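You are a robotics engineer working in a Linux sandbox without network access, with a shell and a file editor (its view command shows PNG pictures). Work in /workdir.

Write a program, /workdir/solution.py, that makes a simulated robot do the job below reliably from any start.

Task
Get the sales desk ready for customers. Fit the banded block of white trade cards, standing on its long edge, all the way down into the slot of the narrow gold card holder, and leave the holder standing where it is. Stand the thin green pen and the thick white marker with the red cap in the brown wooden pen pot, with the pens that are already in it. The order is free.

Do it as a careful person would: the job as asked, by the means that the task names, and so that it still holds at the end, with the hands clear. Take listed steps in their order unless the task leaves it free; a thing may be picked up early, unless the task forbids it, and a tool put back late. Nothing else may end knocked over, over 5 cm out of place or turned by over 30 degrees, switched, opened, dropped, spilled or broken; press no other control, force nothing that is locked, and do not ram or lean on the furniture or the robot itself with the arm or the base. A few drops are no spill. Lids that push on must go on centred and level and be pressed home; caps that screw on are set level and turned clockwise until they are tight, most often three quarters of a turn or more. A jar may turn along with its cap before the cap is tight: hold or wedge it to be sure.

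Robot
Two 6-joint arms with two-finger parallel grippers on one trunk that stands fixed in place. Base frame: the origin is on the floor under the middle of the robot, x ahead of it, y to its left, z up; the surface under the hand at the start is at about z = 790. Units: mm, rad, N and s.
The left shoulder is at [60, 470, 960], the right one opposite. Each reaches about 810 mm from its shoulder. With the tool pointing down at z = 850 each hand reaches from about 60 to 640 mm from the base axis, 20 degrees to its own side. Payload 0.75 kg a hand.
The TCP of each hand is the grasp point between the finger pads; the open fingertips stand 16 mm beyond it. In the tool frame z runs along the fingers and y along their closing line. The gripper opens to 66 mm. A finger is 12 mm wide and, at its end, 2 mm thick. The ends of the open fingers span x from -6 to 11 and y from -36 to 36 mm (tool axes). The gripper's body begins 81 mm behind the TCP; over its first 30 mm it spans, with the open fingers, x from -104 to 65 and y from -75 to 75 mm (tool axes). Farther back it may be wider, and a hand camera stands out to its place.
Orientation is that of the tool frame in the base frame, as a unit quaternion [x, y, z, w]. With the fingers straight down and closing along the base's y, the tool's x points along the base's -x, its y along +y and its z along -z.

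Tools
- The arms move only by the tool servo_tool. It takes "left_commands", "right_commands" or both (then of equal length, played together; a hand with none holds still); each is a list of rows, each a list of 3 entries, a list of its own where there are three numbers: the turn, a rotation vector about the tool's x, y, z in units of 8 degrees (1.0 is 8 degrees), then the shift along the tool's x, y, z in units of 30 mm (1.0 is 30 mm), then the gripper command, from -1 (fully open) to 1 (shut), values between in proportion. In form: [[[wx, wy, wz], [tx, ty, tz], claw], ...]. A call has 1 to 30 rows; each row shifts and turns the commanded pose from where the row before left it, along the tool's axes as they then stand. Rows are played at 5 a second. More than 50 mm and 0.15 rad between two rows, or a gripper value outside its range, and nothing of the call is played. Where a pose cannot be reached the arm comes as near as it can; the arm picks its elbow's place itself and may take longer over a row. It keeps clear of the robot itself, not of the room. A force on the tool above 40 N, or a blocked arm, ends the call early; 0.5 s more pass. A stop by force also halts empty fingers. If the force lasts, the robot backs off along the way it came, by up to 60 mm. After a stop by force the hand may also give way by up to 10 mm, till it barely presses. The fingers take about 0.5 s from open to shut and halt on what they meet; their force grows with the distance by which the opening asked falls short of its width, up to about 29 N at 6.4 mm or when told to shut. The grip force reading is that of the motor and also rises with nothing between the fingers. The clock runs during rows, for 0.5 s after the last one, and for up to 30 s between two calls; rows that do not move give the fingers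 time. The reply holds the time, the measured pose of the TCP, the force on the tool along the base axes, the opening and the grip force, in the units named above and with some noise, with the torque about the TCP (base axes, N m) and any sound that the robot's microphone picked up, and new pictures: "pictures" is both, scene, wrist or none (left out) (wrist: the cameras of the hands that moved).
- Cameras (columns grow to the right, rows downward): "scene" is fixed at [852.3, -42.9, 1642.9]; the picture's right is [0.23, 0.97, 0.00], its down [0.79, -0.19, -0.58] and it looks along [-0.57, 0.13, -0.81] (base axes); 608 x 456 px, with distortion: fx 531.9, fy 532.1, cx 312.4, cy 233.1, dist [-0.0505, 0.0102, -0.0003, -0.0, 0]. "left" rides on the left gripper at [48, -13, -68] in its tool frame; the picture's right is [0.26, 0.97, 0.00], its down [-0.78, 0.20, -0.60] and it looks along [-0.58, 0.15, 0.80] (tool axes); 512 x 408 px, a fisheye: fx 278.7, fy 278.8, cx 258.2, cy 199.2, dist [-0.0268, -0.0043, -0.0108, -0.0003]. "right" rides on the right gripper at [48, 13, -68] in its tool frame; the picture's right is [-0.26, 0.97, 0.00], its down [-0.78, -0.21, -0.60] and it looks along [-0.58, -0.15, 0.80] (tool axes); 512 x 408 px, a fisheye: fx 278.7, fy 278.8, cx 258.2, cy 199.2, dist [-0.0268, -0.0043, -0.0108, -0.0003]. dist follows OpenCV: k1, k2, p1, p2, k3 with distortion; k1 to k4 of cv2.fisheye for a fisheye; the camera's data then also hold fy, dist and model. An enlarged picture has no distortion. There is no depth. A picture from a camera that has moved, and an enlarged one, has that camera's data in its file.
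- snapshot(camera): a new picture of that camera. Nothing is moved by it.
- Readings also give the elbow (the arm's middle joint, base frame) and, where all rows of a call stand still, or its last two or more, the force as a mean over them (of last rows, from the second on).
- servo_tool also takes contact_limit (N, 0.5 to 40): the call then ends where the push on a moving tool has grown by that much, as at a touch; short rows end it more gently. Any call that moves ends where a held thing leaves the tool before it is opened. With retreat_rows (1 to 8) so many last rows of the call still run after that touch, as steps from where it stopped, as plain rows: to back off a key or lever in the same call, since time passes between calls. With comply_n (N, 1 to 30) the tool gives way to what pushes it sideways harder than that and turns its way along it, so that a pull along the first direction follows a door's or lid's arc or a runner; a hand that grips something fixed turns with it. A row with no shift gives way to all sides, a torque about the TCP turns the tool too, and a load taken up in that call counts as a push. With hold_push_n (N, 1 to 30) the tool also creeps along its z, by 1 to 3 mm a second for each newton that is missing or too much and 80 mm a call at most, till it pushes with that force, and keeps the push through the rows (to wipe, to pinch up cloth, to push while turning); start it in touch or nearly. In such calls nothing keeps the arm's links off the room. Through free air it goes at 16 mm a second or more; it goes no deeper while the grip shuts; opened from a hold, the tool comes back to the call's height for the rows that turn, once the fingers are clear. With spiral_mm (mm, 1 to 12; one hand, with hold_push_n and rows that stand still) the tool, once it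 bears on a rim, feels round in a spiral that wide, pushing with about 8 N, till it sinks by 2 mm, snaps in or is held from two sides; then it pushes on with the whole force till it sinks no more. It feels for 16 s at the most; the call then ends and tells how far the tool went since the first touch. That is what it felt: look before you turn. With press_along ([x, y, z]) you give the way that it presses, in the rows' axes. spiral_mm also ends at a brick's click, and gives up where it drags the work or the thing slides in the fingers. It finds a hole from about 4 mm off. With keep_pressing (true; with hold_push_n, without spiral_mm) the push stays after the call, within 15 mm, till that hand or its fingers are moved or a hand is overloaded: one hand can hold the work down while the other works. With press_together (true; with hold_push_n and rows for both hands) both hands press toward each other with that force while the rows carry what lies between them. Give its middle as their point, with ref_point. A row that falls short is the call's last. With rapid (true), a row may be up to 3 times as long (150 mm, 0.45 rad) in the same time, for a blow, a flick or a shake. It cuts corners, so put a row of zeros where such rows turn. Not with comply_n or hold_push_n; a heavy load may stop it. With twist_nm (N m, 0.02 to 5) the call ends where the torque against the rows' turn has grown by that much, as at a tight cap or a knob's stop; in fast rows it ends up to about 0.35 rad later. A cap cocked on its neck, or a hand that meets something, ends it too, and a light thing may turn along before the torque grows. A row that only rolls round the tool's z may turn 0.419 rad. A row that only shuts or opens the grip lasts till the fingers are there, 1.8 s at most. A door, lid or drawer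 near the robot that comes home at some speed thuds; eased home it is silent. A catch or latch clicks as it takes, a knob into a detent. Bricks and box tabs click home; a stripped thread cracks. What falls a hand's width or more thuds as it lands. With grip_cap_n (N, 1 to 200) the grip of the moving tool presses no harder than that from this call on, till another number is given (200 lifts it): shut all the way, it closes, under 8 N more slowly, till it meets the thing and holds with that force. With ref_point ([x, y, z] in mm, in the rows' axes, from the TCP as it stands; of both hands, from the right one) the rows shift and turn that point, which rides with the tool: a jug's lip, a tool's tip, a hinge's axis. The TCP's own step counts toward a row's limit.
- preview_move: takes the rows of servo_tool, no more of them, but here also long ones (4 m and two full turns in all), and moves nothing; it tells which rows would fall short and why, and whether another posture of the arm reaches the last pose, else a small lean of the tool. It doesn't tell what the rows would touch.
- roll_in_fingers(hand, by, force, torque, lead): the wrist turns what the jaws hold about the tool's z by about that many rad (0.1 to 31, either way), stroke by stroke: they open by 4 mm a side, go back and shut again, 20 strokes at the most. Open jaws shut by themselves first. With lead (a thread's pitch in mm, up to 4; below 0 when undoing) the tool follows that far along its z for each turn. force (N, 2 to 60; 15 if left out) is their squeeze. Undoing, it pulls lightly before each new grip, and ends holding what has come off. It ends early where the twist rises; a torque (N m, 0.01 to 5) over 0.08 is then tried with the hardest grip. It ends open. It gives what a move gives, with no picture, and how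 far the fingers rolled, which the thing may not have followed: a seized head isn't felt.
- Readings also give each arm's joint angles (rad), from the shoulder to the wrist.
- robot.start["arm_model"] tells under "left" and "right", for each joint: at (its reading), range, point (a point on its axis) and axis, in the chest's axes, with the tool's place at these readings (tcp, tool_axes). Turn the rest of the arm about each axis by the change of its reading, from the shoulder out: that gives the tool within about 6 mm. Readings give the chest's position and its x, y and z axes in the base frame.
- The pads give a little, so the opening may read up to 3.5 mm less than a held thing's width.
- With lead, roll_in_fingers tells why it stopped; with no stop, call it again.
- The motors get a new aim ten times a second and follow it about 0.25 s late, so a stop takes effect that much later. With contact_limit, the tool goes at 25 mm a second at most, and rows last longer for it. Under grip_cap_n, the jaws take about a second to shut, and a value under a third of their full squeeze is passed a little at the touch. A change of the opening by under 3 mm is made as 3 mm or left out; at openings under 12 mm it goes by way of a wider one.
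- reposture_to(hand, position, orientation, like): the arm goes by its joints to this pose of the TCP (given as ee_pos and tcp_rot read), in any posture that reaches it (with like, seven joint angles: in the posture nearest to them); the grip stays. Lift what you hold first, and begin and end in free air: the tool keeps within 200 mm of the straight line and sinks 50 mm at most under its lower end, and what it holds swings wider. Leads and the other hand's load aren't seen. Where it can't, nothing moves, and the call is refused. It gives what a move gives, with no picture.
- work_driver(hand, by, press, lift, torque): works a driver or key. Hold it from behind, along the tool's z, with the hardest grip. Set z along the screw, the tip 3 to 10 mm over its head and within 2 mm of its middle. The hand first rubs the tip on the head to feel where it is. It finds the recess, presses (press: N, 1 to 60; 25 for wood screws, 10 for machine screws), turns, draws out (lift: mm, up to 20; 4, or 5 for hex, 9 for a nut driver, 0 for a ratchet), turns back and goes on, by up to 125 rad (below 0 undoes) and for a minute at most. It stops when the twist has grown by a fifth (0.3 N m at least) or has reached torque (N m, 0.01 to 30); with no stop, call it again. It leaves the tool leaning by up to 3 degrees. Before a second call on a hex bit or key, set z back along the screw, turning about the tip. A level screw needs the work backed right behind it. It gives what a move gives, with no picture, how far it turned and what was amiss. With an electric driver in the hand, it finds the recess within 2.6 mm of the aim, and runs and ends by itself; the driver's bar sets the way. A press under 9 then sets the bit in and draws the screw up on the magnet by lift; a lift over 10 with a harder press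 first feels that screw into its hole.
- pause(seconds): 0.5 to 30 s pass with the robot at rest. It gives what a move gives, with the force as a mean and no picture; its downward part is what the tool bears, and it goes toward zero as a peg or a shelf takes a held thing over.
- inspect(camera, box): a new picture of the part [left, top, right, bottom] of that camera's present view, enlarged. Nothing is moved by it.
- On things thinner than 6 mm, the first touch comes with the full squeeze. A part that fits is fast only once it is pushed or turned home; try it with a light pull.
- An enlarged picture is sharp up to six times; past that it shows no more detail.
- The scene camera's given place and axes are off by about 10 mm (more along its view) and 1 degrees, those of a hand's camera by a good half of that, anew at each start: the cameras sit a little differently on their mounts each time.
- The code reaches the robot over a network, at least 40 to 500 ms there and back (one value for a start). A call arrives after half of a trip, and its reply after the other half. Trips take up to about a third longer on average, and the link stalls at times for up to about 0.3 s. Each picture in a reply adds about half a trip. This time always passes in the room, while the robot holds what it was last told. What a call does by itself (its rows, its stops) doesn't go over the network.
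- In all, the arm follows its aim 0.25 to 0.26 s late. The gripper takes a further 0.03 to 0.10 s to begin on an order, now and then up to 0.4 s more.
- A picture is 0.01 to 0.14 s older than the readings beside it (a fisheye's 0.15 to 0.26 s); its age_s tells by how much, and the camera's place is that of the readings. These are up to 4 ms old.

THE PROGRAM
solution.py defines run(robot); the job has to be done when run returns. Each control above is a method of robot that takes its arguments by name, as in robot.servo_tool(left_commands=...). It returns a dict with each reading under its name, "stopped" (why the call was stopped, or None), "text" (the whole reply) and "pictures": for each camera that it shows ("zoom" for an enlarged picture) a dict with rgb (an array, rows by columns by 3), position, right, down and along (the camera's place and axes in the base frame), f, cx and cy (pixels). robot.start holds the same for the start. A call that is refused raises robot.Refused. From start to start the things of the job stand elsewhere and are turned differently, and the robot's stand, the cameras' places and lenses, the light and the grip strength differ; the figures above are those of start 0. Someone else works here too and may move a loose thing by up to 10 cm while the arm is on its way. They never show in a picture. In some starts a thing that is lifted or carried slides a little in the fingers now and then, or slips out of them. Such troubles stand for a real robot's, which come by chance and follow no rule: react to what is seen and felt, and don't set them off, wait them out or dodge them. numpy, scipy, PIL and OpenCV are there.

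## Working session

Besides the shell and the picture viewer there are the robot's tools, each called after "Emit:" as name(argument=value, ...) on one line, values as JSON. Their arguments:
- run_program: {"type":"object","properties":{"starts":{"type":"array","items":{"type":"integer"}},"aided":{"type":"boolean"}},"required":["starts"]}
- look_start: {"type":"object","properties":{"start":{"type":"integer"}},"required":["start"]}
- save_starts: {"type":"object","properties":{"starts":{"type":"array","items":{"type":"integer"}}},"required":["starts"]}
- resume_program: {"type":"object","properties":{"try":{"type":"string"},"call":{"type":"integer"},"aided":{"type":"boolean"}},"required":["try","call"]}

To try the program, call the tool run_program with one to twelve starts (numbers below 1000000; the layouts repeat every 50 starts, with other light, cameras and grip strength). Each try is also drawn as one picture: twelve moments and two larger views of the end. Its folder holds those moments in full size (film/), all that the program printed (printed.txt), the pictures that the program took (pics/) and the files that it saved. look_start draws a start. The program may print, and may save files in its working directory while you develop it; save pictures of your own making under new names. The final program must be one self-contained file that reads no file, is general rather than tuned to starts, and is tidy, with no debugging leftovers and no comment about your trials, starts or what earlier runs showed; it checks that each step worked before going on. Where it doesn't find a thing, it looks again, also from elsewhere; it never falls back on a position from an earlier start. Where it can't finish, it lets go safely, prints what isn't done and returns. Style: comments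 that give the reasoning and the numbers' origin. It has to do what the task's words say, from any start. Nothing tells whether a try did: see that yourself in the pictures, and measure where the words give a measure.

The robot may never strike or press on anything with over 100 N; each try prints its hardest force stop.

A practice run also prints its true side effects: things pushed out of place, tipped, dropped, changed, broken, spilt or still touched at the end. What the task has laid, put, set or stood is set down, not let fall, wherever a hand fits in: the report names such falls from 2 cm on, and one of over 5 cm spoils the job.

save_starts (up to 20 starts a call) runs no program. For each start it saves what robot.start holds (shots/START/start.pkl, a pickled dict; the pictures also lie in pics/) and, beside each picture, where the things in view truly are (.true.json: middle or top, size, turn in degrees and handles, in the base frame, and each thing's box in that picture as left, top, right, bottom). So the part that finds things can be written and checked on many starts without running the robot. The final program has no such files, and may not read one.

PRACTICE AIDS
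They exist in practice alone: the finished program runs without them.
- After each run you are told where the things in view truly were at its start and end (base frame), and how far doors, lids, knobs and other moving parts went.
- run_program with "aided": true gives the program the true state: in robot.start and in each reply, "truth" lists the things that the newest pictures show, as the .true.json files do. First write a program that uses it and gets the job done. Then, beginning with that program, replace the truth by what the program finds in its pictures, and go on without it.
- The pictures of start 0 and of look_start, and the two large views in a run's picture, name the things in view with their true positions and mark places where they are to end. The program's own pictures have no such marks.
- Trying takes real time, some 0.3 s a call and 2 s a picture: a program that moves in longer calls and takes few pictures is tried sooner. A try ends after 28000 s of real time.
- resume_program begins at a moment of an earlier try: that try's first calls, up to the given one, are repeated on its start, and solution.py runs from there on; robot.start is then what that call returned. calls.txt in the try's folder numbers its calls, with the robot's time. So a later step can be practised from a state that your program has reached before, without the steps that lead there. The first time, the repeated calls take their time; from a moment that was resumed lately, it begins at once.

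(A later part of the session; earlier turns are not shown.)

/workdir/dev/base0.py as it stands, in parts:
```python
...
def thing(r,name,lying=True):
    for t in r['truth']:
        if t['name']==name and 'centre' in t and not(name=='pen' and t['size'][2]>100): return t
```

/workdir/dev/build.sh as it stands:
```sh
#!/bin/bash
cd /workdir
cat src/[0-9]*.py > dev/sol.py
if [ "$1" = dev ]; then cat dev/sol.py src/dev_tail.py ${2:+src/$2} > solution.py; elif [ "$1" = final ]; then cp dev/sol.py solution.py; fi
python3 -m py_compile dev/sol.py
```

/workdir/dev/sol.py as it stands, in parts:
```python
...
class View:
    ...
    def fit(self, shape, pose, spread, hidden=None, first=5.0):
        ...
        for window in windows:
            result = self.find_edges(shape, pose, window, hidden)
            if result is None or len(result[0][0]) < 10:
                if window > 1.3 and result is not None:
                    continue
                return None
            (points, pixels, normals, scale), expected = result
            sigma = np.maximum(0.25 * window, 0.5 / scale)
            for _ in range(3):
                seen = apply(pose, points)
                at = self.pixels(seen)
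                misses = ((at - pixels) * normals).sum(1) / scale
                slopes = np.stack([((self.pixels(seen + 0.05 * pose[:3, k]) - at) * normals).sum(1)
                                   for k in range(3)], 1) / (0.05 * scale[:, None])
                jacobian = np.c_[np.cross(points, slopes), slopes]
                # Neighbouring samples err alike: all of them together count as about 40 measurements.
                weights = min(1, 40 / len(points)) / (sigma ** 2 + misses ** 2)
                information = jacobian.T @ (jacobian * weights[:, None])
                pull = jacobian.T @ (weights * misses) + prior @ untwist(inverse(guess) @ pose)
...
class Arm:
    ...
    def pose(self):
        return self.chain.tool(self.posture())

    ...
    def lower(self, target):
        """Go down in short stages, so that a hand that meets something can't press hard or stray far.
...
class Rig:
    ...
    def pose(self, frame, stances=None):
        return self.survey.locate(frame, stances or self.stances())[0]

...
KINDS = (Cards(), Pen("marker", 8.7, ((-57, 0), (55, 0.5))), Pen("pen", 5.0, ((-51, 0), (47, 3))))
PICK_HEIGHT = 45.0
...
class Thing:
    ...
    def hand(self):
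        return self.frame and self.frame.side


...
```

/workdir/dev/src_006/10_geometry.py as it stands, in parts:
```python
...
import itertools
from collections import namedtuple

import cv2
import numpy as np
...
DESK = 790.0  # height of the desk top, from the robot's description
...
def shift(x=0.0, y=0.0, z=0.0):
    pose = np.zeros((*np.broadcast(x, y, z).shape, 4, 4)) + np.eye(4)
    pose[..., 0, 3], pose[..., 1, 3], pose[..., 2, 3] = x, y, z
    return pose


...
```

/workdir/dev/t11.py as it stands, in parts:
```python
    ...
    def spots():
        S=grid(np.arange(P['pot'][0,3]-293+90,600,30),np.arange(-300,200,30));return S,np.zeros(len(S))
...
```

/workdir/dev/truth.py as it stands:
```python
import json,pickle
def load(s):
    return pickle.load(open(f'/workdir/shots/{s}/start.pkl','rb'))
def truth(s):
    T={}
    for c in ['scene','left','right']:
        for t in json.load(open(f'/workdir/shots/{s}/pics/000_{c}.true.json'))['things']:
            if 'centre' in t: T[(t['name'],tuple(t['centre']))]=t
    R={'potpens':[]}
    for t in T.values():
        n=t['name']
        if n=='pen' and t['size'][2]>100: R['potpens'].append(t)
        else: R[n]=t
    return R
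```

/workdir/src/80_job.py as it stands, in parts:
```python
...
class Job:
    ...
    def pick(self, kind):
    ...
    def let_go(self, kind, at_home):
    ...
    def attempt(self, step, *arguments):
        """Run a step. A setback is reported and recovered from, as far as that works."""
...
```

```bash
        for thing in self.things.values():
            self.scout.hunt(thing, self.rig.first_views["scene"], thing.rests[:1])
        for side in SIDES:
            self.wait(side)
        self.scout.wide_views += [self.rig.snapshot(side) for side in SIDES]
        self.scout.find_monitor()
        for name in ("pot", "holder"):
            self.find(self.things[name])
        self.study("left", "holder", 4)
        self.study("left", "pot", 3)
        self.scout.find_monitor()
        self.study("right", "holder", 4)
        self.scout.find_monitor()

    # Picking and putting

    def planner(self, kind):
        self.find(self.things[kind.home])
        return Planner(kind, self.survey.chains, self.scout.obstacles(kind.name), self.scout.pose(kind.home),
                       self.scout.free_spots())

    def pick(self, kind):
        thing = self.things[kind.name]
        if kind.home == "pot" and self.planner(kind).places.costs.min(initial=np.inf) > 9:
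            self.study("left", "pot", 2)  # no wide gap between its pens has been seen yet
        for _ in range(4):
            self.find(thing)
            before = self.scout.pose(kind.name)
            plan = self.planner(kind).pick(before)
            side, arm = plan.pick.side, self.arms[plan.pick.side]
            self.wait(OTHER[side], self.scout.pose(kind.home)[:3, 3] if plan.last else plan.put.tool[:3, 3])
            self.go(side, plan.pick.posture, careful=False)
            if not (self.confirm(thing, [side]) or thing.frame and self.confirm(thing, ["scene", OTHER[side]])):
                thing.frame = None
                continue
            distance, angle = apart(before, self.scout.pose(kind.name))
            if distance < 10 and angle < 6 * DEG:
                break
        else:
            raise Setback(f"the {kind.name} is never where it was last seen")
        tool = self.scout.pose(kind.name) @ inverse(before) @ plan.pick.tool
        arm.grip(plan.width + PICK_ROOM)
        arm.settle(shift(z=PICK_HEIGHT - 8) @ tool, 2.5)
        arm.lower(tool)
        arm.settle(tool, 1.4, 2)
        arm.relax()
        arm.grip(0)
        # The fingers centre the thing and square it to themselves; only its place between them is as it lay.
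        offset = untwist(inverse(arm.pose()) @ tool)
        self.widths[kind.name] = plan.width
        self.take(thing, side, twist(offset * [0, 1, 0, 1, 0, 1]) @ inverse(plan.grasp))
        self.check_grip(thing)
        arm.slide(shift(z=PICK_HEIGHT) @ arm.pose())
        return plan

    def take(self, thing, side, pose):
        """From now on the thing rides on a hand, free to slide and turn between the fingertips."""
        self.scout.expect(thing, pose, turn("x", np.pi / 2) @ shift(-3, 0, -10) @ pose, 4, 3, side, loose=2)

    def is_gripped(self, thing):
        # The pads give, so the opening may read up to 3.5 mm less than the width.
        return -4.5 < self.arms[thing.hand()].gap() - self.widths[thing.name] < 3

    def check_grip(self, thing):
        if not self.is_gripped(thing):
            raise Setback(f"the {thing.name} isn't in the fingers")

    def measure_held(self, thing):
        """The grasp as it is now: the thing may have slid since it was last seen."""
        self.check_grip(thing)
        side = thing.hand()
        self.take(thing, side, self.survey.local(thing.frame))
        if not any([self.scout.measure(thing, source) for source in (side, "scene", OTHER[side])]):
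            raise Setback(f"the {thing.name} can't be seen in the fingers")
        return inverse(self.survey.local(thing.frame))

    def put(self, kind, plan=None):
        """Bring the thing in the hand home, or to a stop on the way."""
        thing, home = self.things[kind.name], self.things[kind.home]
        side, width = thing.hand(), self.widths[kind.name]
        arm, grasp = self.arms[side], inverse(self.survey.local(thing.frame))
        move, last = (plan.put, plan.last) if plan else (None, None)
        for _ in range(4):
            if move is None:
                move, last = self.planner(kind).onward(side, grasp, width)
                if not np.isfinite(move.cost):
                    raise Setback(f"there is no place for the {kind.name}")
            base = self.scout.pose(kind.home) if last else np.eye(4)
            place = inverse(base) @ move.tool @ inverse(grasp)
            self.go(side, move.posture, careful=False)
            self.check_grip(thing)
            if last and not self.confirm(home, ["scene", OTHER[side]]):
                home.frame = None
                raise Setback(f"the {kind.home} can't be seen")
            grasp = self.measure_held(thing)
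            base = self.scout.pose(kind.home) if last else base
            distance, angle = apart(move.tool, base @ place @ grasp)
            if distance < 12 and angle < 5 * DEG:
                break
            move = None
        else:
            raise Setback(f"the {kind.name} keeps sliding")
        arm.settle(shift(z=move.height) @ base @ place @ grasp, 2.0)
        if last:
            # Just outside the opening, look once more.
            arm.lower(shift(z=kind.entry) @ base @ place @ grasp)
            grasp = self.measure_held(thing)
            base = self.scout.pose(kind.home)
            arm.settle(shift(z=kind.entry) @ base @ place @ grasp, 1.5)
        arm.lower(base @ place @ grasp)
        self.check_grip(thing)
        self.let_go(kind, last)

    def let_go(self, kind, at_home):
        thing = self.things[kind.name]
        arm, pose = self.arms[thing.hand()], self.scout.pose(kind.name)
        arm.relax()
        arm.grip(self.widths[kind.name] + (RELEASE_ROOM if at_home else PICK_ROOM))
        if at_home:
            self.seats[kind.name] = inverse(self.scout.pose(kind.home)) @ pose
            self.expect_at_home(kind)
        else:
            rest = kind.nearest_rest(pose)
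            plane = pose @ inverse(rest)
            yaw = np.arctan2(plane[1, 0], plane[0, 0])
            self.scout.expect(thing, shift(z=DESK) @ planar(*pose[:2, 3], yaw) @ rest, rest, 5, 4)
        arm.slide(arm.pose() @ shift(z=-45))
        arm.slide(shift(z=30) @ arm.pose(), 10)

    # Checking

    def expect_at_home(self, kind):
        pose = self.scout.pose(kind.home) @ self.seats[kind.name]
        self.scout.expect(self.things[kind.name], pose, shift(*-pose[:3, 3]) @ pose, 3, 4, loose=10)

    def is_home(self, kind):
        """Look whether a thing that was put home is there. If not, it is marked as still to be done."""
        if kind.name not in self.seats:
            return False
        thing, home = self.things[kind.name], self.things[kind.home]
        for side in SIDES:
            self.wait(side, apply(self.scout.pose(kind.home), home.shape.middle))
        if kind.home == "pot":
            self.scout.pot_gaps[:] = False  # the pens in it may have shifted
        if not self.confirm(home, CAMERAS):
            home.frame = None
            self.find(home)
        self.expect_at_home(kind)
        if kind.home == "pot":
            # Only an end sticks out, too little for an edge fit.
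            glimpses = [self.scout.glimpse(thing, source, 21, 0.08) for source in CAMERAS]
            seen = any(glimpse and glimpse.quality > 0.4 for glimpse in glimpses)
        else:
            seen = any([self.scout.measure(thing, source) for source in CAMERAS])
        if not seen and not any(self.scout.hunt(thing, self.rig.snapshot(source)) for source in CAMERAS):
            print(f"The {kind.name} was let go in the {kind.home}, but can't be seen there or anywhere else.")
            self.expect_at_home(kind)
        if not kind.is_seated(inverse(self.scout.pose(kind.home)) @ self.scout.pose(kind.name)):
            del self.seats[kind.name]
        return kind.name in self.seats

    def recover(self):
        """After a setback: forget what has left the fingers, and lift the hands out of any tight place."""
        self.rig.call("pause", seconds=1.0)
        for side, arm in self.arms.items():
            load = self.load(side)
            if load and not self.is_gripped(self.things[load.name]):
                self.things[load.name].frame = load = None
            if not load and arm.claw > 0.9:
                arm.grip(max(arm.gap(), 15) + RELEASE_ROOM)
            lowest = self.scout.pose(load.name)[2, 3] - SHAPES[load.name].radius if load else arm.pose()[2, 3]
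            pot = self.things["pot"].frame
            in_pot = pot and np.linalg.norm((self.scout.pose("pot") - arm.pose())[:2, 3]) < 70
            if lowest < DESK + (160 if in_pot else 50):
                arm.slide(shift(z=DESK + (165 if in_pot else 60) - lowest) @ arm.pose())

    def attempt(self, step, *arguments):
        """Run a step. A setback is reported and recovered from, as far as that works."""
        try:
            step(*arguments)
            return True
        except Setback as setback:
            print(f"Setback: {setback}.")
        for _ in range(2):
            try:
                self.recover()
                break
            except Setback as setback:
                print(f"Setback while backing off: {setback}.")
        return False

    def advance(self, kind):
        """One move of a thing, toward its home or into it."""
        self.put(kind, None if self.things[kind.name].hand() else self.pick(kind))
        self.is_home(kind)

    def set_aside(self, kind):
        """Put down what can't be brought home: on a free part of the desk, or else right where it is."""
        thing = self.things[kind.name]
        side, grasp = thing.hand(), inverse(self.survey.local(thing.frame))
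        move = self.planner(kind).stop(side, grasp, self.widths[kind.name])
        if np.isfinite(move.cost):
            self.go(side, move.posture, careful=False)
        arm = self.arms[side]
        lowest = apply(self.scout.pose(kind.name), thing.shape.corners)[:, 2].min()
        self.attempt(arm.lower, shift(z=DESK + 2 - lowest) @ arm.pose())
        if thing.hand():
            self.let_go(kind, False)

    def work(self):
        any(self.attempt(self.prepare) for _ in range(3))
        # A second round redoes what has failed or what later work has undone.
        for _ in range(2):
            for kind in KINDS:
                for _ in range(6):
                    if kind.name not in self.seats:
                        self.attempt(self.advance, kind)
                if self.things[kind.name].hand():
                    self.attempt(self.set_aside, kind)
            for kind in KINDS[:-1]:
                self.attempt(self.is_home, kind)
            if len(self.seats) == len(KINDS):
                break
        for side in SIDES:
            self.attempt(self.wait, side)
        for kind in KINDS:
            print(f"The {kind.name}: {'' if kind.name in self.seats else 'NOT '}in the {kind.home}.")


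def run(robot):
    Job(robot).work()
E
python3 - <<'E'
s=open('/workdir/src/dev_tail.py').read()
i=s.index("def _accept(");j=s.index("def _desc(")
s=s[:i]+'''_LAST = {}
def _glimpse(self, g, thing, source, reach=None, least=0.2):
    _LAST.clear(); _LAST['g'] = g
    if g and least < 0.2: _measure(self, 'glimpse', thing, source)
_wrapm(Scout, 'glimpse', _glimpse)
_wrapm(Scout, 'outline', lambda s, r, t, g, e, sg: _LAST.update(fit=r, sg=sg[3:].max()))
def _measure(self, r, thing, source, **k):
    g, fit, txt = _LAST.get('g'), _LAST.get('fit'), ''
    if g is None: return _say(f'{thing.name}/{source} hidden')
    view = g.view
    _STATE['ov'] += 1
    im = view.rgb.astype(np.uint8).copy()
    P = fit.pose if fit else self.survey.relate(self.rig.cameras[source], thing.frame, view.stances)[0] @ inverse(thing.rest) @ planar(*g.move) @ thing.rest
    for x, y in view.pixels(apply(P, thing.shape.edges(inverse(P)[:3, 3])[0])):
        if abs(x) < 2000 and abs(y) < 2000: cv2.circle(im, (int(x * 16), int(y * 16)), 10, (0, 255, 255) if fit else (255, 0, 255), -1, cv2.LINE_AA, 4)
    if fit: txt = f"sg {_LAST['sg']:.1f} sh {fit.share:.2f} n {fit.count}"
    if r is True:
        s = self.survey.sightings[-1]; m = self.survey.residual(s)[0]; P = self.pose(thing.name); c = apply(P, thing.shape.middle)
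        txt += f' res {m @ s.weight @ m:.0f} f{thing.frame.block.start} at {c.round()} yaw {np.degrees(np.arctan2(P[1, 0], P[0, 0])):.0f}'
        t = _true(thing.name)
        if t: txt += f" err {c - t['centre']}"
        if thing.name == 'pot':
            for p in view.pixels(apply(fit.pose @ POT_RAYS[self.pot_gaps], POT_PEN[3])): cv2.circle(im, (int(p[0]), int(p[1])), 1, (0, 255, 0), -1)
    os.makedirs('ov', exist_ok=True); cv2.imwrite(f"ov/{_STATE['ov']:03d}.jpg", im[..., ::-1])
    _say(f"#{_STATE['ov']} {thing.name}/{source}", r, f'q {g.quality:.2f}/{g.exposed:.2f} mv {np.hypot(*g.move[:2]):.0f},{g.move[2] / DEG:.0f}', txt)
_wrapm(Scout, 'measure', lambda s, r, t, src, **k: _measure(s, r, t, src))
def _runs(s):
    a = np.round(np.degrees(np.arctan2(*s.pot_pens()[:, 1, 1::-1].T))).astype(int) % 360
    return ' '.join(f'{g[0]}-{g[-1]}' for g in np.split(a, np.flatnonzero(np.diff(a) > 3) + 1) if len(g))
_wrapm(Job, 'planner', lambda s, r, k: k.home == 'pot' and _say('POTPENS', _runs(s.scout), f'best place {r.places.costs.min(initial=99):.1f}'))
_wrapm(Job, 'let_go', lambda s, r, k, h: _say('LET GO', k.name, h and untwist(s.seats[k.name])[3:]))
_wrapm(Job, 'is_home', lambda s, r, k: s.things[k.name].frame and _say('IS_HOME', k.name, r, (inverse(s.scout.pose(k.home)) @ s.scout.pose(k.name))[:3, 3]))
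_wrapm(Scout, 'find_monitor', lambda s, r: _say('MONITOR', s.monitor[:2, 3], s.things['pot'].frame and (s.monitor - s.pose('pot'))[:2, 3] - [117, -450]))
_wrapm(Arm, 'slide', lambda s, r, t, *a: _STATE.setdefault('miss', []).append(round(s.miss(t), 1)))
_wrapm(Planner, 'onward', lambda s, r, *a: len(a) == 3 and r[0].tool is not None and _say('ONWARD', r[1], _desc(r[0])))
'''+s[j:]
s=s.replace("""s.rig.reply[s.side + '_ft_force']))""","""s.rig.reply[s.side + '_ft_force'], 'misses', *_STATE.pop('miss', [])))""")
s=s.replace("lambda s, r, t, v: r or _say('hunt failed'","lambda s, r, t, v, *a: r or _say('hunt failed'")
s=s.replace("""_say('POTPENS', [round(np.degrees(np.arctan2(e[1, 1], e[1, 0]))) % 360 for e in s.scout.pot_pens()], 'spots'""","""_say('PREPARED', _runs(s.scout), 'spots'""")
open('/workdir/src/dev_tail.py','w').write(s)
E
dev/build.sh dev; cat dev/t11.py
```

```text
import sys,time;sys.path.insert(0,'/workdir/dev')
from sol import *
from truth import *
np.set_printoptions(precision=0,suppress=True,linewidth=200)
st=load(0);chains={s:Chain(s,st) for s in SIDES}
NAMES={'holder':'card holder','pot':'pen pot','cards':'banded trade cards','pen':'pen','marker':'marker pen'}
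def layout(s):
    T=truth(s);P={}
    for n,m in NAMES.items():
        if m not in T: return None
        P[n]=shift(z=DESK+{'cards':27,'pen':5,'marker':8.7}.get(n,0))@planar(*T[m]['centre'][:2],T[m]['yaw']*DEG*(n!='pot'))
    return P
def obstacles(P,skip):
    O=[block_obstacle(P['holder'],c) for c in HOLDER_PARTS[:5]]+[Obstacle(P['pot']@shift(z=57.5),np.array([3,0,57.5]),0,42.5)]
    for a in (23,113,203,293):
        for d in(-3,3):
            M=P['pot']@turn('z',(a+d)*DEG);O.append(rod_obstacle(apply(M,[12,0,11]),apply(M,[39,0,150]),5.5))
    for n in('cards','pen','marker'):
        if n not in skip: O.append(block_obstacle(P[n],SHAPES[n].corners))
    M=P['pot']@shift(117,-450);O+=[block_obstacle(M,c) for c,_ in SHAPES['monitor'].parts]
    O.append(block_obstacle(P['pot'],box((40,400),(60,500),(0,400))))
    return O
def desc(m):
    R=m.tool[:3,:3];return f"{m.side[0]} {m.cost:.1f} tilt{np.degrees(np.arccos(-R[2,2])):.0f} hd{np.degrees(np.arctan2(R[1,2],R[0,2])):.0f} xz{R[2,0]:.1f} q{np.degrees(m.posture[3:])}"
for s in range(int(sys.argv[1]),int(sys.argv[2])):
    P=layout(s)
    if P is None: print(s,'incomplete');continue
    def spots():
        S=grid(np.arange(P['pot'][0,3]-293+90,600,30),np.arange(-300,200,30));return S,np.zeros(len(S))
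    done=[];extra=[]
    for kind in KINDS:
        t0=time.time();done.append(kind.name)
        pl=Planner(kind,chains,obstacles(P,done)+extra,P[kind.home],spots)
        try:
            c,a,G,_,b,_=pl.pick(P[kind.name],kind.rests[0]);X=b.tool@inverse(G);rel=inverse(P[kind.home])@X
            direct=b.height!=PICK_HEIGHT
            o=f"{c:.1f} | {desc(a)} | {'HOME' if direct else 'relay'} {desc(b)}"
            if not direct:
                c,a,G,_,b,_=pl.pick(X,kind.rests[0]);o+=f" at {X[:2,3]} || {desc(a)} | {desc(b)}";X=b.tool@inverse(G);rel=inverse(P[kind.home])@X
            o+=f" az{np.degrees(np.arctan2(rel[1,3],rel[0,3])):.0f} r{np.hypot(*rel[:2,3]):.0f} z{rel[2,3]:.0f}"
            if kind.name=='marker': extra=[block_obstacle(X,SHAPES['marker'].corners)]
        except Setback as e: o=str(e)
        print(s,kind.name,o if len(sys.argv)>3 else o[:5]+('R' if 'relay' in o else ' '),f'{time.time()-t0:.0f}s',end='\n' if len(sys.argv)>3 or kind.name=='pen' else '   ',flush=True)
```

```bash
cd /workdir; export OMP_NUM_THREADS=1; python3 - <<'E'
p='/workdir/src/80_job.py'
s=open(p).read()
s=s.replace('''        self.attempt(arm.lower, shift(z=DESK + 2 - lowest) @ arm.pose())
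        if thing.hand():
            self.let_go(kind, False)
''','''        with suppress(Setback):  # if it is held up, it rests on something
            arm.lower(shift(z=DESK + 2 - lowest) @ arm.pose())
        self.let_go(kind, False)
''')
open(p,'w').write(s)
p='/workdir/src/10_geometry.py'
s=open(p).read()
s=s.replace("from collections import namedtuple\n","from collections import namedtuple\nfrom contextlib import suppress\n")
open(p,'w').write(s)
p='/workdir/dev/t11.py'
s=open(p).read()
s=s.replace("SHAPES['monitor']","MONITOR").replace("P[kind.home],spots)","P[kind.home],spots())").replace("pl.pick(P[kind.name],kind.rests[0])","pl.pick(P[kind.name])").replace("pl.pick(X,kind.rests[0])","pl.pick(X)")
s=s.replace("    T=truth(s);P={}\n","    T=truth(s);P={}\n    if 'pen pot' not in T and T['potpens']: T['pen pot']=dict(centre=np.round(np.mean([t['centre'] for t in T['potpens']],0)/50)*50+[13,0,0],yaw=0)\n")
s=s.replace("if not direct:\n","for _ in range(3):\n                if b.height!=PICK_HEIGHT: break\n")
s=s.replace("    done=[];extra=[]\n","    done=[];extra=[]\n    if len(sys.argv)>4: P['cards']=P['cards']@shift(z=-27)@KINDS[0].rests[int(sys.argv[4])]\n").replace("for kind in KINDS:","for kind in KINDS[:1 if len(sys.argv)>4 else 3]:")
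open(p,'w').write(s)
E
dev/build.sh dev; (timeout 550 python3 dev/t11.py 0 15 > /tmp/a.txt 2>&1 &  timeout 550 python3 dev/t11.py 15 30 > /tmp/b.txt 2>&1; wait); cat /tmp/a.txt /tmp/b.txt
```

```text
0 cards 9.9 |  1s   0 marker 20.7 R 2s   0 pen 14.3 R 1s
1 cards 15.9 R 2s   1 marker 21.3 R 1s   1 pen 13.5 R 1s
2 cards 11.9   1s   2 marker 19.9 R 1s   2 pen 10.9   0s
3 cards 15.9   1s   3 marker 20.7 R 1s   3 pen 7.3 |  0s
4 cards 9.0 |  1s   4 marker 20.1 R 1s   4 pen 10.7   1s
5 cards 8.8 |  1s   5 marker 21.7 R 1s   5 pen 12.4   0s
6 cards 9.6 |  1s   6 marker 21.6 R 2s   6 pen 9.2 |  1s
7 cards 8.0 |  1s   7 marker 21.7 R 1s   7 pen 7.6 |  0s
8 cards 10.2   1s   8 marker 21.3 R 1s   8 pen 9.4 |  0s
9 cards 14.6   1s   9 marker 20.2 R 1s   9 pen 10.2   0s
10 cards 10.0   1s   10 marker 20.9 R 1s   10 pen 13.1   1s
11 cards 31.1   1s   11 marker 19.9 R 1s   11 pen 7.6 |  1s
12 cards 9.5 |  1s   12 marker 20.7 R 1s   12 pen 10.5   0s
13 cards 11.0   1s   13 marker 19.9 R 1s   13 pen 11.3   0s
14 cards 10.1   1s   14 marker 21.2 R 1s   14 pen 9.1 |  0s
15 cards 16.1 R 1s   15 marker 20.7 R 2s   15 pen 7.2 |  1s
16 cards 8.9 |  1s   16 marker 22.3 R 2s   16 pen 14.4   1s
17 cards 16.3 R 1s   17 marker 20.7 R 1s   17 pen 10.5   1s
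18 cards 10.1   1s   18 marker 20.0 R 1s   18 pen 10.6   0s
19 cards 8.3 |  1s   19 marker 20.7 R 1s   19 pen 7.3 |  1s
20 cards 10.4   1s   20 marker 20.9 R 1s   20 pen 10.5   1s
21 cards 16.7 R 1s   21 marker 20.5 R 1s   21 pen 6.3 |  1s
22 cards 8.0 |  1s   22 marker 22.1 R 1s   22 pen 10.1   1s
23 cards 11.6   1s   23 marker 22.4 R 1s   23 pen 5.8 |  1s
24 cards 9.0 |  1s   24 marker 19.4   1s   24 pen 11.6   0s
25 cards 8.0 |  1s   25 marker 20.6 R 1s   25 pen 7.3 |  1s
26 cards 17.2 R 1s   26 marker 19.9 R 1s   26 pen 10.7   1s
27 cards 7.9 |  1s   27 marker 20.1 R 1s   27 pen 14.6   0s
28 cards 11.9   1s   28 marker 20.1 R 1s   28 pen 15.2 R 1s
29 cards 10.7   1s   29 marker 20.1 R 2s   29 pen 19.7   0s
```

```bash
cd /workdir; export OMP_NUM_THREADS=1; for s in 3 11 29; do timeout 100 python3 dev/t11.py $s $((s+1)) v; done; timeout 200 python3 dev/t11.py 0 5 v 4;  timeout 200 python3 dev/t11.py 0 3 v 2; timeout 200 python3 dev/t11.py 0 2 v 1
```

```text
3 cards 15.9 | r 2.8 tilt50 hd116 xz-0.8 q[  56.   67. -106.] | HOME r 13.1 tilt51 hd56 xz-0.7 q[18. 30. -7.] az-90 r3 z31 1s
3 marker 20.7 | r 0.0 tilt0 hd-121 xz0.0 q[  -0.   72. -117.] | relay r 20.7 tilt0 hd60 xz0.0 q[ 0. 70. 72.] at [ 440. -120.] || l 2.0 tilt45 hd-30 xz0.7 q[ -49.   35. -109.] | l 11.7 tilt45 hd-20 xz-0.7 q[-5. 48.  8.] az-110 r27 z84 1s
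3 pen 7.3 | l 2.7 tilt30 hd-1 xz0.5 q[-42.  37. -95.] | HOME l 4.7 tilt62 hd-30 xz-0.9 q[-145.  -19.  141.] az160 r27 z80 0s
11 cards 31.1 | r 1.1 tilt30 hd108 xz-0.5 q[ 32.  67. -90.] | HOME r 30.0 tilt36 hd73 xz-0.5 q[ 27.  70. -86.] az-90 r10 z46 1s
11 marker 19.9 | r 0.0 tilt0 hd-29 xz0.0 q[ -0.  71. 136.] | relay r 19.9 tilt0 hd75 xz0.0 q[ 0. 76. 66.] at [460. -60.] || l 2.0 tilt45 hd-15 xz0.7 q[-53.  44. -94.] | l 10.9 tilt45 hd-20 xz-0.7 q[-3. 55.  4.] az-110 r27 z84 1s
11 pen 7.6 | l 2.5 tilt30 hd-124 xz-0.5 q[  30.   76. -109.] | HOME l 5.1 tilt62 hd-30 xz0.9 q[-145.  -22.  -40.] az160 r27 z80 1s
29 cards 10.7 | l 1.4 tilt30 hd-108 xz0.5 q[ 26.  67. 118.] | HOME l 9.3 tilt32 hd18 xz0.5 q[ -35.   67. -111.] az-90 r3 z31 1s
29 marker 20.1 | r 0.0 tilt0 hd89 xz0.0 q[ 0. 52. 29.] | relay r 20.1 tilt0 hd90 xz0.0 q[ 0. 72. 56.] at [410. -30.] || l 2.0 tilt45 hd-0 xz0.7 q[-52.  60. -79.] | l 11.1 tilt45 hd-20 xz-0.7 q[-10.  52.  14.] az-110 r27 z84 2s
29 pen 19.7 | l 14.2 tilt33 hd-58 xz-0.5 q[ 32.  30. -82.] | HOME l 5.5 tilt62 hd-20 xz0.9 q[152. -17.  32.] az160 r27 z80 0s
0 cards 17.4 | r 0.3 tilt45 hd134 xz-0.7 q[  44.   82. -118.] | relay r 17.1 tilt45 hd15 xz0.7 q[ -36.   45. -126.] at [560.  -0.] || l 0.4 tilt55 hd-75 xz0.8 q[62. 39. 96.] | l 9.4 tilt37 hd-17 xz-0.6 q[-40.  38.  90.] az-90 r3 z31 1s
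1 cards 20.6 | r 0.4 tilt35 hd83 xz-0.6 q[ 52.  36. -96.] | relay r 20.2 tilt55 hd105 xz0.8 q[60. 60. 85.] at [440.  30.] || l 0.4 tilt55 hd15 xz0.8 q[-59.  71. -73.] | l 12.4 tilt36 hd-28 xz-0.6 q[-31.  26.  61.] az-90 r3 z31 1s
2 cards 18.8 | r 0.2 tilt35 hd132 xz-0.6 q[  32.   86. -120.] | relay r 18.6 tilt55 hd-0 xz0.8 q[ 75. -31. 130.] at [ 460. -300.] || r 0.2 tilt45 hd-90 xz0.7 q[-33. 100. -47.] | r 11.0 tilt46 hd11 xz-0.7 q[-40.  46.  43.] az-90 r3 z31 1s
3 cards 20.1 | r 0.3 tilt35 hd116 xz-0.6 q[ 39.  62. -96.] | relay r 19.9 tilt55 hd15 xz0.8 q[ 65. -27. 136.] at [ 410. -240.] || r 0.2 tilt45 hd-75 xz0.7 q[-35.  95. -47.] | r 12.2 tilt46 hd58 xz-0.7 q[15. 41. -4.] az-90 r3 z31 1s
4 cards 20.9 | r 3.9 tilt55 hd63 xz-0.8 q[-37. -22.  25.] | relay r 16.9 tilt35 hd-0 xz0.6 q[ -26.   35. -136.] at [ 589. -270.] || r 0.4 tilt55 hd90 xz0.8 q[58. 76. 71.] | r 9.4 tilt37 hd80 xz-0.6 q[ 38.  56. -55.] az-90 r3 z31 1s
0 cards 13.0 | l 2.0 tilt45 hd-46 xz0.7 q[ -32.   23. -138.] | HOME l 11.1 tilt46 hd-12 xz-0.7 q[-61.  40. 112.] az-90 r3 z31 1s
1 cards 13.4 | l 1.0 tilt55 hd-97 xz0.8 q[ 56.  46. 103.] | HOME l 12.4 tilt36 hd-28 xz-0.6 q[-31.  26.  61.] az-90 r3 z31 1s
2 cards 11.3 | r 0.3 tilt45 hd-48 xz0.7 q[-45.  81. -65.] | HOME r 11.0 tilt46 hd11 xz-0.7 q[-40.  46.  43.] az-90 r3 z31 1s
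0 cards 9.9 | l 1.4 tilt20 hd-46 xz-0.3 q[-5. 68. 15.] | HOME l 8.5 tilt23 hd-30 xz-0.3 q[-12.  45.  61.] az-90 r3 z31 1s
1 cards 15.9 | r 0.0 tilt0 hd-7 xz0.0 q[ -0.  67. 140.] | relay r 15.9 tilt0 hd-150 xz0.0 q[  0.  80. -70.] at [410. -60.] || l 0.4 tilt20 hd-60 xz-0.3 q[ 2. 62. -4.] | l 8.5 tilt23 hd-47 xz-0.3 q[ 1. 40. 29.] az-90 r3 z31 2s
```

```bash
cd /workdir; export OMP_NUM_THREADS=1; timeout 500 python3 dev/fake.py 0 2>&1 | tail -8; grep -c . /tmp/fk/dev.txt; grep -A12 Traceback /tmp/fk/dev.txt | tail -20; head -12 /tmp/fk/dev.txt | cut -c1-150
```

```text
358
[1 0s] #1 holder/scene True q 0.78/1.00 mv 1,0 sg 66.9 sh 0.72 n 304 res 1 f66 at [417.  15. 817.] yaw 177
[2 0s] #2 pot/scene True q 0.65/1.00 mv 2,0 sg 62.4 sh 0.67 n 62 res 7 f72 at [623. 217. 848.] yaw 0
[3 0s] #3 cards/scene True q 0.57/1.00 mv 4,4 sg 62.3 sh 0.56 n 122 res 2 f78 at [407. -94. 817.] yaw 133
[4 0s] #4 marker/scene True q 0.81/1.00 mv 1,1 sg 62.0 sh 0.66 n 82 res 1 f84 at [ 395. -205.  799.] yaw -22
[5 0s] #5 pen/scene True q 0.72/1.00 mv 1,-1 sg 61.6 sh 0.94 n 90 res 3 f90 at [506. 123. 795.] yaw -172
[11 0s] MONITOR [ 740. -550.] [   1.6 -339.1]
[14 0s] #6 holder/left False q -0.18/1.00 mv 85,-8 
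[15 0s] #7 holder/scene True q 0.75/1.00 mv 1,1 sg 2.9 sh 0.68 n 269 res 6 f66 at [413.  62. 817.] yaw 178
[18 0s] #8 holder/left False q -0.15/1.00 mv 84,-21 
[19 0s] #9 holder/scene True q 0.75/1.00 mv 1,1 sg 2.5 sh 0.68 n 270 res 4 f66 at [413.  59. 817.] yaw 178
[22 0s] #10 holder/left False q -0.43/1.00 mv 80,-4 
[23 0s] #11 holder/scene True q 0.75/1.00 mv 1,1 sg 2.3 sh 0.67 n 267 res 7 f66 at [413.  56. 817.] yaw 178
```

Emit:
run_program(starts=[0,1,2,3,4,5,6,7,9,11,21,26], aided=true)

```text
start 0: the program ran to its end; ended at 1101 s after 481 calls; force stops 0; side effects: none; picture: runs/008_start0/film.png
truly, at the start (base frame, mm): banded trade cards middle [399.0, -84.0, 817.0], turned 134.0 degrees; card holder middle [404.0, 76.0, 817.0], turned -180.0 degrees; pen middle [499.0, 135.0, 795.0], turned -172.0 degrees; marker pen middle [389.0, -195.0, 799.0], turned -22.0 degrees; pen middle [588.0, 240.0, 871.0], turned -157.0 degrees; pen middle [602.0, 274.0, 871.0], turned 113.0 degrees; pen middle [623.0, 226.0, 871.0], turned -67.0 degrees; pen pot middle [613.0, 250.0, 847.0], turned 90.0 degrees; pen middle [637.0, 260.0, 871.0], turned 23.0 degrees; monitor middle [730.0, -200.0, 995.0], turned -90.0 degrees; desk cash drawer middle [465.0, -22.0, 651.0], slid to 0.0 (shut 0.0, open 304.0); monitor power switch middle [675.0, -280.0, 807.0], turned to -7.0 degrees (shut -7.0, open 7.0)
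truly, at the end (base frame, mm): banded trade cards middle [404.0, 73.0, 820.0], turned 180.0 degrees; card holder middle [404.0, 76.0, 817.0], turned -180.0 degrees; pen middle [485.0, -28.0, 795.0], turned 0.0 degrees; pen pot top [613.0, 250.0, 796.0], turned 90.0 degrees; marker pen middle [639.0, 239.0, 863.0], turned -26.0 degrees; pen middle [588.0, 240.0, 871.0], turned -157.0 degrees; pen middle [602.0, 274.0, 871.0], turned 113.0 degrees; pen pot middle [613.0, 250.0, 847.0], turned 90.0 degrees; pen middle [623.0, 226.0, 871.0], turned -67.0 degrees; pen middle [637.0, 260.0, 871.0], turned 23.0 degrees; desk keyboard tray middle [487.0, -481.0, 662.0], slid to 0.0 (shut 0.0, open 240.0)
truly, parts that move: desk cash drawer slides from 0 (shut) to 304 (open) mm: 0 at the start, 0 to 0 on the way, 0 at the end; monitor power switch turns from -7 (shut) to 7 (open) degrees: -7 at the start, -7 to -7 on the way, -7 at the end; desk keyboard tray slides from 0 (shut) to 240 (open) mm: 0 at the start, 0 to 0 on the way, 0 at the end; side cabinet top drawer slides from 0 (shut) to 360 (open) mm: 0 at the start, 0 to 0 on the way, 0 at the end
Setback: there is no room in the pot.
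Setback: the left hand is held up on its way down.
Setback: there is no room in the pot.
Setback: there is no room in the pot.
Setback: there is no room in the pot.
Setback: there is no room in the pot.
Setback: the left hand is held up on its way down.
The cards: in the holder.
The marker: in the pot.
The pen: NOT in the pot.

start 1: the program ran to its end; ended at 745 s after 364 calls; force stops 0; side effects: none; picture: runs/008_start1/film.png
truly, at the start (base frame, mm): banded trade cards middle [398.0, -157.0, 817.0], turned 83.0 degrees; card holder middle [404.0, 122.0, 817.0], turned 163.0 degrees; pen middle [535.0, 160.0, 795.0], turned 79.0 degrees; marker pen middle [516.0, -266.0, 799.0], turned -166.0 degrees; pen middle [588.0, 290.0, 871.0], turned -157.0 degrees; pen middle [623.0, 276.0, 871.0], turned -67.0 degrees; pen middle [602.0, 324.0, 871.0], turned 113.0 degrees; pen pot middle [613.0, 300.0, 847.0], turned 90.0 degrees; pen middle [637.0, 310.0, 871.0], turned 23.0 degrees; desk cash drawer middle [465.0, 28.0, 651.0], slid to 0.0 (shut 0.0, open 304.0)
truly, at the end (base frame, mm): banded trade cards middle [404.0, 120.0, 820.0], turned -17.0 degrees; card holder middle [404.0, 122.0, 817.0], turned 163.0 degrees; pen middle [619.0, 270.0, 866.0], turned 174.0 degrees; pen pot top [613.0, 300.0, 796.0], turned 90.0 degrees; marker pen middle [639.0, 288.0, 863.0], turned 175.0 degrees; pen middle [588.0, 289.0, 871.0], turned -157.0 degrees; pen middle [602.0, 324.0, 871.0], turned 113.0 degrees; pen pot middle [613.0, 300.0, 847.0], turned 90.0 degrees; pen middle [637.0, 310.0, 871.0], turned 23.0 degrees; pen middle [631.0, 279.0, 870.0], turned -68.0 degrees; desk keyboard tray middle [487.0, -431.0, 662.0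], slid to 0.0 (shut 0.0, open 240.0)
truly, parts that move: desk cash drawer slides from 0 (shut) to 304 (open) mm: 0 at the start, 0 to 0 on the way, 0 at the end; desk keyboard tray slides from 0 (shut) to 240 (open) mm: 0 at the start, 0 to 0 on the way, 0 at the end; monitor power switch turns from -7 (shut) to 7 (open) degrees: -7 at the start, -7 to -7 on the way, -7 at the end
Setback: there is no room in the pot.
The cards: in the holder.
The marker: in the pot.
The pen: in the pot.

start 2: the simulator could not run this start; take another

start 3: the program ran to its end; ended at 551 s after 292 calls; force stops 0; side effects: none; picture: runs/008_start3/film.png
truly, at the start (base frame, mm): banded trade cards middle [397.0, -23.0, 817.0], turned 116.0 degrees; card holder middle [559.0, 80.0, 817.0], turned 46.0 degrees; pen middle [440.0, 158.0, 795.0], turned -1.0 degrees; marker pen middle [513.0, -191.0, 799.0], turned 149.0 degrees; pen middle [588.0, 240.0, 871.0], turned -157.0 degrees; pen middle [602.0, 274.0, 871.0], turned 113.0 degrees; pen middle [623.0, 226.0, 871.0], turned -67.0 degrees; pen pot middle [613.0, 250.0, 847.0], turned 90.0 degrees; pen middle [637.0, 260.0, 871.0], turned 23.0 degrees
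truly, at the end (base frame, mm): banded trade cards middle [555.0, 82.0, 820.0], turned 47.0 degrees; card holder middle [559.0, 80.0, 817.0], turned 46.0 degrees; pen middle [611.0, 252.0, 862.0], turned 152.0 degrees; pen pot top [614.0, 249.0, 796.0], turned 90.0 degrees; marker pen middle [640.0, 237.0, 864.0], turned 141.0 degrees; pen middle [594.0, 231.0, 870.0], turned -159.0 degrees; pen middle [613.0, 277.0, 870.0], turned 114.0 degrees; pen middle [616.0, 222.0, 870.0], turned -66.0 degrees; pen middle [635.0, 267.0, 870.0], turned 21.0 degrees; pen pot middle [614.0, 249.0, 847.0], turned 90.0 degrees
truly, parts that move: desk cash drawer slides from 0 (shut) to 304 (open) mm: 0 at the start, 0 to 0 on the way, 0 at the end; monitor power switch turns from -7 (shut) to 7 (open) degrees: -7 at the start, -7 to -7 on the way, -7 at the end; side cabinet top drawer slides from 0 (shut) to 360 (open) mm: 0 at the start, 0 to 0 on the way, 0 at the end
Setback: there is no room in the pot.
Setback: there is no room in the pot.
Setback: there is no room in the pot.
Setback: there is no room in the pot.
The cards: in the holder.
The marker: in the pot.
The pen: in the pot.

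start 4: the program did not end by itself; ended at 59 s after 28 calls; force stops 0; side effects: none; picture: runs/008_start4/film.png
truly, at the start (base frame, mm): banded trade cards middle [387.0, -39.0, 817.0], turned -117.0 degrees; card holder middle [548.0, -150.0, 817.0], turned 63.0 degrees; pen middle [365.0, 156.0, 795.0], turned 118.0 degrees; marker pen middle [449.0, -270.0, 799.0], turned 86.0 degrees; pen middle [588.0, 190.0, 871.0], turned -157.0 degrees; pen middle [602.0, 224.0, 871.0], turned 113.0 degrees; pen middle [623.0, 176.0, 871.0], turned -67.0 degrees; pen pot middle [612.0, 200.0, 847.0], turned 90.0 degrees; pen middle [636.0, 210.0, 871.0], turned 23.0 degrees; desk cash drawer middle [465.0, -72.0, 651.0], slid to 0.0 (shut 0.0, open 304.0); monitor middle [730.0, -250.0, 995.0], turned -90.0 degrees
truly, at the end (base frame, mm): banded trade cards middle [387.0, -39.0, 817.0], turned -117.0 degrees; card holder middle [548.0, -150.0, 817.0], turned 63.0 degrees; pen middle [365.0, 156.0, 795.0], turned 118.0 degrees; pen pot top [612.0, 200.0, 796.0], turned 90.0 degrees; marker pen middle [449.0, -270.0, 799.0], turned 86.0 degrees; pen middle [602.0, 224.0, 871.0], turned 113.0 degrees; pen middle [588.0, 190.0, 871.0], turned -157.0 degrees; pen middle [636.0, 210.0, 871.0], turned 23.0 degrees; pen middle [623.0, 176.0, 871.0], turned -67.0 degrees; pen pot middle [612.0, 200.0, 847.0], turned 90.0 degrees; flask cap middle [730.0, 570.0, 1028.0], turned 90.0 degrees; flask middle [730.0, 570.0, 900.0], turned 90.0 degrees; bull ornament middle [868.0, 388.0, 945.0], turned 42.0 degrees
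truly, parts that move: desk cash drawer slides from 0 (shut) to 304 (open) mm: 0 at the start, 0 to 0 on the way, 0 at the end; monitor power switch turns from -7 (shut) to 7 (open) degrees: -7 at the start, -7 to -7 on the way, -7 at the end

start 5: the simulator could not run this start; take another

start 6: the simulator could not run this start; take another

start 7: the simulator could not run this start; take another

start 9: the program did not end by itself; ended at 51 s after 27 calls; force stops 0; side effects: none; picture: runs/008_start9/film.png
truly, at the start (base frame, mm): banded trade cards middle [487.0, 0.0, 817.0], turned 25.0 degrees; card holder middle [566.0, 177.0, 817.0], turned -22.0 degrees; pen middle [428.0, 275.0, 795.0], turned -34.0 degrees; marker pen middle [595.0, -315.0, 799.0], turned 158.0 degrees; pen middle [638.0, 290.0, 871.0], turned -157.0 degrees; pen middle [652.0, 324.0, 871.0], turned 113.0 degrees; pen middle [673.0, 276.0, 871.0], turned -67.0 degrees; pen pot middle [662.0, 300.0, 847.0], turned 90.0 degrees; pen middle [686.0, 310.0, 871.0], turned 23.0 degrees
truly, at the end (base frame, mm): banded trade cards middle [487.0, 0.0, 817.0], turned 25.0 degrees; card holder middle [566.0, 177.0, 817.0], turned -22.0 degrees; pen middle [428.0, 275.0, 795.0], turned -34.0 degrees; pen pot top [662.0, 300.0, 796.0], turned 90.0 degrees; marker pen middle [595.0, -315.0, 799.0], turned 158.0 degrees; desk cash drawer middle [515.0, 28.0, 651.0], slid to 0.0 (shut 0.0, open 304.0); pen middle [638.0, 290.0, 871.0], turned -157.0 degrees; pen middle [673.0, 276.0, 871.0], turned -67.0 degrees; pen pot middle [662.0, 300.0, 847.0], turned 90.0 degrees; pen middle [652.0, 324.0, 871.0], turned 113.0 degrees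; pen middle [686.0, 310.0, 871.0], turned 23.0 degrees; monitor middle [780.0, -150.0, 995.0], turned -90.0 degrees; monitor power switch middle [725.0, -230.0, 807.0], turned to -7.0 degrees (shut -7.0, open 7.0)
truly, parts that move: desk cash drawer slides from 0 (shut) to 304 (open) mm: 0 at the start, 0 to 0 on the way, 0 at the end; monitor power switch turns from -7 (shut) to 7 (open) degrees: -7 at the start, -7 to -7 on the way, -7 at the end

start 11: the program ran to its end; ended at 1063 s after 509 calls; force stops 0; side effects: none; picture: runs/008_start11/film.png
truly, at the start (base frame, mm): banded trade cards middle [468.0, -111.0, 817.0], turned -72.0 degrees; card holder middle [612.0, -82.0, 817.0], turned 104.0 degrees; pen middle [457.0, 125.0, 795.0], turned -124.0 degrees; marker pen middle [537.0, -365.0, 799.0], turned -119.0 degrees; pen middle [638.0, 240.0, 871.0], turned -157.0 degrees; pen middle [673.0, 226.0, 871.0], turned -67.0 degrees; pen middle [652.0, 274.0, 871.0], turned 113.0 degrees; pen pot middle [663.0, 250.0, 847.0], turned 90.0 degrees; pen middle [687.0, 260.0, 871.0], turned 23.0 degrees; monitor middle [780.0, -200.0, 995.0], turned -90.0 degrees; desk cash drawer middle [515.0, -22.0, 651.0], slid to 0.0 (shut 0.0, open 304.0); monitor power switch middle [725.0, -280.0, 807.0], turned to -7.0 degrees (shut -7.0, open 7.0)
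truly, at the end (base frame, mm): banded trade cards middle [518.0, -4.0, 817.0], turned -135.0 degrees; card holder middle [619.0, -79.0, 817.0], turned 104.0 degrees; pen middle [517.0, 87.0, 795.0], turned 0.0 degrees; pen pot top [663.0, 250.0, 796.0], turned 90.0 degrees; marker pen middle [686.0, 239.0, 863.0], turned -14.0 degrees; pen middle [638.0, 240.0, 871.0], turned -157.0 degrees; desk cash drawer middle [515.0, -22.0, 651.0], slid to 0.0 (shut 0.0, open 304.0); pen middle [673.0, 226.0, 871.0], turned -67.0 degrees; pen pot middle [663.0, 250.0, 847.0], turned 90.0 degrees; pen middle [652.0, 274.0, 871.0], turned 113.0 degrees; pen middle [687.0, 260.0, 871.0], turned 23.0 degrees; microphone middle [890.0, 35.0, 854.0], turned 110.0 degrees
truly, parts that move: desk cash drawer slides from 0 (shut) to 304 (open) mm: 0 at the start, 0 to 0 on the way, 0 at the end; monitor power switch turns from -7 (shut) to 7 (open) degrees: -7 at the start, -7 to -7 on the way, -7 at the end; side cabinet top drawer slides from 0 (shut) to 360 (open) mm: 0 at the start, 0 to 0 on the way, 0 at the end; desk keyboard tray slides from 0 (shut) to 240 (open) mm: 0 at the start, 0 to 0 on the way, 0 at the end
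Setback: the right hand is held up on its way down.
Setback: the cards keeps sliding.
Setback: the right hand is held up on its way down.
Setback: the right hand is held up on its way down.
Setback: the right hand is held up on its way down.
Setback: the right hand is held up on its way down.
Setback: there is no room in the pot.
Setback: there is no room in the pot.
Setback: the left arm was stopped: stopped in row 9 (left hand): the held thing left the tool; the commanded pose is now the measured one.
EXCEPTION elf.side}_commands": rows})["stopped"]
              ~~~~~~~~~~~~~^^^^^^^^^^^^^^^^^^^^^^^^^^^^^^^^^^^^^^^^^^^^^^^^^
  File "solution.py", line 872, in call
    reply = getattr(self.robot, name)(**arguments)
  File "solution.py", line 1834, in f
    if _STATE['n'] > 1500 or time.time() - _T0 > 3000: raise _Stop()
                                                       ^^^^^^^^^^^^^
<run_path>._Stop

start 21: the program ran to its end; ended at 1063 s after 427 calls; force stops 0; side effects: none; picture: runs/008_start21/film.png
truly, at the start (base frame, mm): banded trade cards middle [580.0, -190.0, 817.0], turned -10.0 degrees; card holder middle [518.0, 159.0, 817.0], turned -3.0 degrees; pen middle [417.0, 255.0, 795.0], turned -131.0 degrees; marker pen middle [537.0, -108.0, 799.0], turned -173.0 degrees; printer power switch middle [685.0, -850.0, 970.0], turned to -7.0 degrees (shut -7.0, open 7.0); pen middle [638.0, 290.0, 871.0], turned -157.0 degrees; pen middle [652.0, 324.0, 871.0], turned 113.0 degrees; pen middle [673.0, 276.0, 871.0], turned -67.0 degrees; pen pot middle [663.0, 300.0, 847.0], turned 90.0 degrees; pen middle [687.0, 310.0, 871.0], turned 23.0 degrees
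truly, at the end (base frame, mm): banded trade cards middle [518.0, 165.0, 820.0], turned 177.0 degrees; card holder middle [518.0, 159.0, 817.0], turned -3.0 degrees; pen pot top [661.0, 301.0, 796.0], turned 89.0 degrees; marker pen middle [650.0, 301.0, 860.0], turned -35.0 degrees; pen middle [636.0, 298.0, 869.0], turned -47.0 degrees; pen middle [659.0, 330.0, 870.0], turned 92.0 degrees; pen middle [661.0, 314.0, 862.0], turned 8.0 degrees; pen middle [656.0, 278.0, 867.0], turned -105.0 degrees; pen pot middle [661.0, 301.0, 847.0], turned 89.0 degrees
truly, parts that move: printer power switch turns from -7 (shut) to 7 (open) degrees: -7 at the start, -7 to -7 on the way, -7 at the end; desk cash drawer slides from 0 (shut) to 304 (open) mm: 0 at the start, 0 to 0 on the way, 0 at the end; monitor power switch turns from -7 (shut) to 7 (open) degrees: -7 at the start, -7 to -7 on the way, -7 at the end; desk keyboard tray slides from 0 (shut) to 240 (open) mm: 0 at the start, 0 to 0 on the way, 0 at the end; side cabinet top drawer slides from 0 (shut) to 360 (open) mm: 0 at the start, 0 to 0 on the way, 0 at the end
Setback: the cards is never where it was last seen.
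Setback: there is no room in the pot.
Setback: there is no room in the pot.
Setback: the left hand is held up on its way down.
Setback: there is no place for the marker.
Setback: there is no place for the marker.
Setback: there is no room in the pot.
Setback: there is no room in the pot.
Setback: no hand can bring the marker to the pot.
Setback: no hand can bring the marker to the pot.
Setback: no hand can bring the marker to the pot.
Setback: no hand can bring the marker to the pot.
The cards: in the holder.
The marker: NOT in the pot.
The pen: in the pot.

start 26: the program ran to its end; ended at 1014 s after 222 calls; force stops 0; side effects: none; picture: runs/008_start26/film.png
truly, at the start (base frame, mm): banded trade cards middle [615.0, -140.0, 817.0], turned 0.0 degrees; card holder middle [546.0, 150.0, 817.0], turned -88.0 degrees; pen middle [460.0, 149.0, 795.0], turned -122.0 degrees; marker pen middle [532.0, -287.0, 799.0], turned -43.0 degrees; pen middle [638.0, 240.0, 871.0], turned -157.0 degrees; pen middle [652.0, 274.0, 871.0], turned 113.0 degrees; pen middle [673.0, 226.0, 871.0], turned -67.0 degrees; printer power switch middle [685.0, -900.0, 970.0], turned to -7.0 degrees (shut -7.0, open 7.0); pen pot middle [663.0, 250.0, 847.0], turned 90.0 degrees; pen middle [687.0, 260.0, 871.0], turned 23.0 degrees; desk cash drawer middle [515.0, -22.0, 651.0], slid to 0.0 (shut 0.0, open 304.0)
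truly, at the end (base frame, mm): banded trade cards middle [615.0, -140.0, 817.0], turned 0.0 degrees; card holder middle [546.0, 150.0, 817.0], turned -88.0 degrees; pen middle [460.0, 149.0, 795.0], turned -122.0 degrees; pen pot top [663.0, 250.0, 796.0], turned 90.0 degrees; marker pen middle [532.0, -287.0, 799.0], turned -43.0 degrees; pen middle [638.0, 240.0, 871.0], turned -157.0 degrees; pen middle [652.0, 274.0, 871.0], turned 113.0 degrees; pen pot middle [663.0, 250.0, 847.0], turned 90.0 degrees; pen middle [673.0, 226.0, 871.0], turned -67.0 degrees; pen middle [687.0, 260.0, 871.0], turned 23.0 degrees; desk cash drawer middle [515.0, -22.0, 651.0], slid to 0.0 (shut 0.0, open 304.0); side cabinet top drawer middle [468.0, 550.0, 601.0], slid to 0.0 (shut 0.0, open 360.0)
truly, parts that move: printer power switch turns from -7 (shut) to 7 (open) degrees: -7 at the start, -7 to -7 on the way, -7 at the end; desk cash drawer slides from 0 (shut) to 304 (open) mm: 0 at the start, 0 to 0 on the way, 0 at the end; side cabinet top drawer slides from 0 (shut) to 360 (open) mm: 0 at the start, 0 to 0 on the way, 0 at the end; monitor power switch turns from -7 (shut) to 7 (open) degrees: -7 at the start, -7 to -7 on the way, -7 at the end; desk keyboard tray slides from 0 (shut) to 240 (open) mm: 0 at the start, 0 to 0 on the way, 0 at the end; printer scanner lid turns from 0 (shut) to 70 (open) degrees: -0 at the start, -0 to -0 on the way, -0 at the end; stapler arm turns from 0 (shut) to 9 (open) degrees: -0 at the start, -0 to -0 on the way, -0 at the end
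Setback: the cards is never where it was last seen.
Setback: the left hand is held up on its way down.
EXCEPTION  box=corners)["pictures"]["zoom"])
                                ~~~~~~~~~^^^^^^^^^^^^^^^^^^^^^^^^^^^^^^^^^^^^^^^
  File "solution.py", line 872, in call
    reply = getattr(self.robot, name)(**arguments)
  File "solution.py", line 1834, in f
    if _STATE['n'] > 1500 or time.time() - _T0 > 3000: raise _Stop()
                                                       ^^^^^^^^^^^^^
<run_path>._Stop
```

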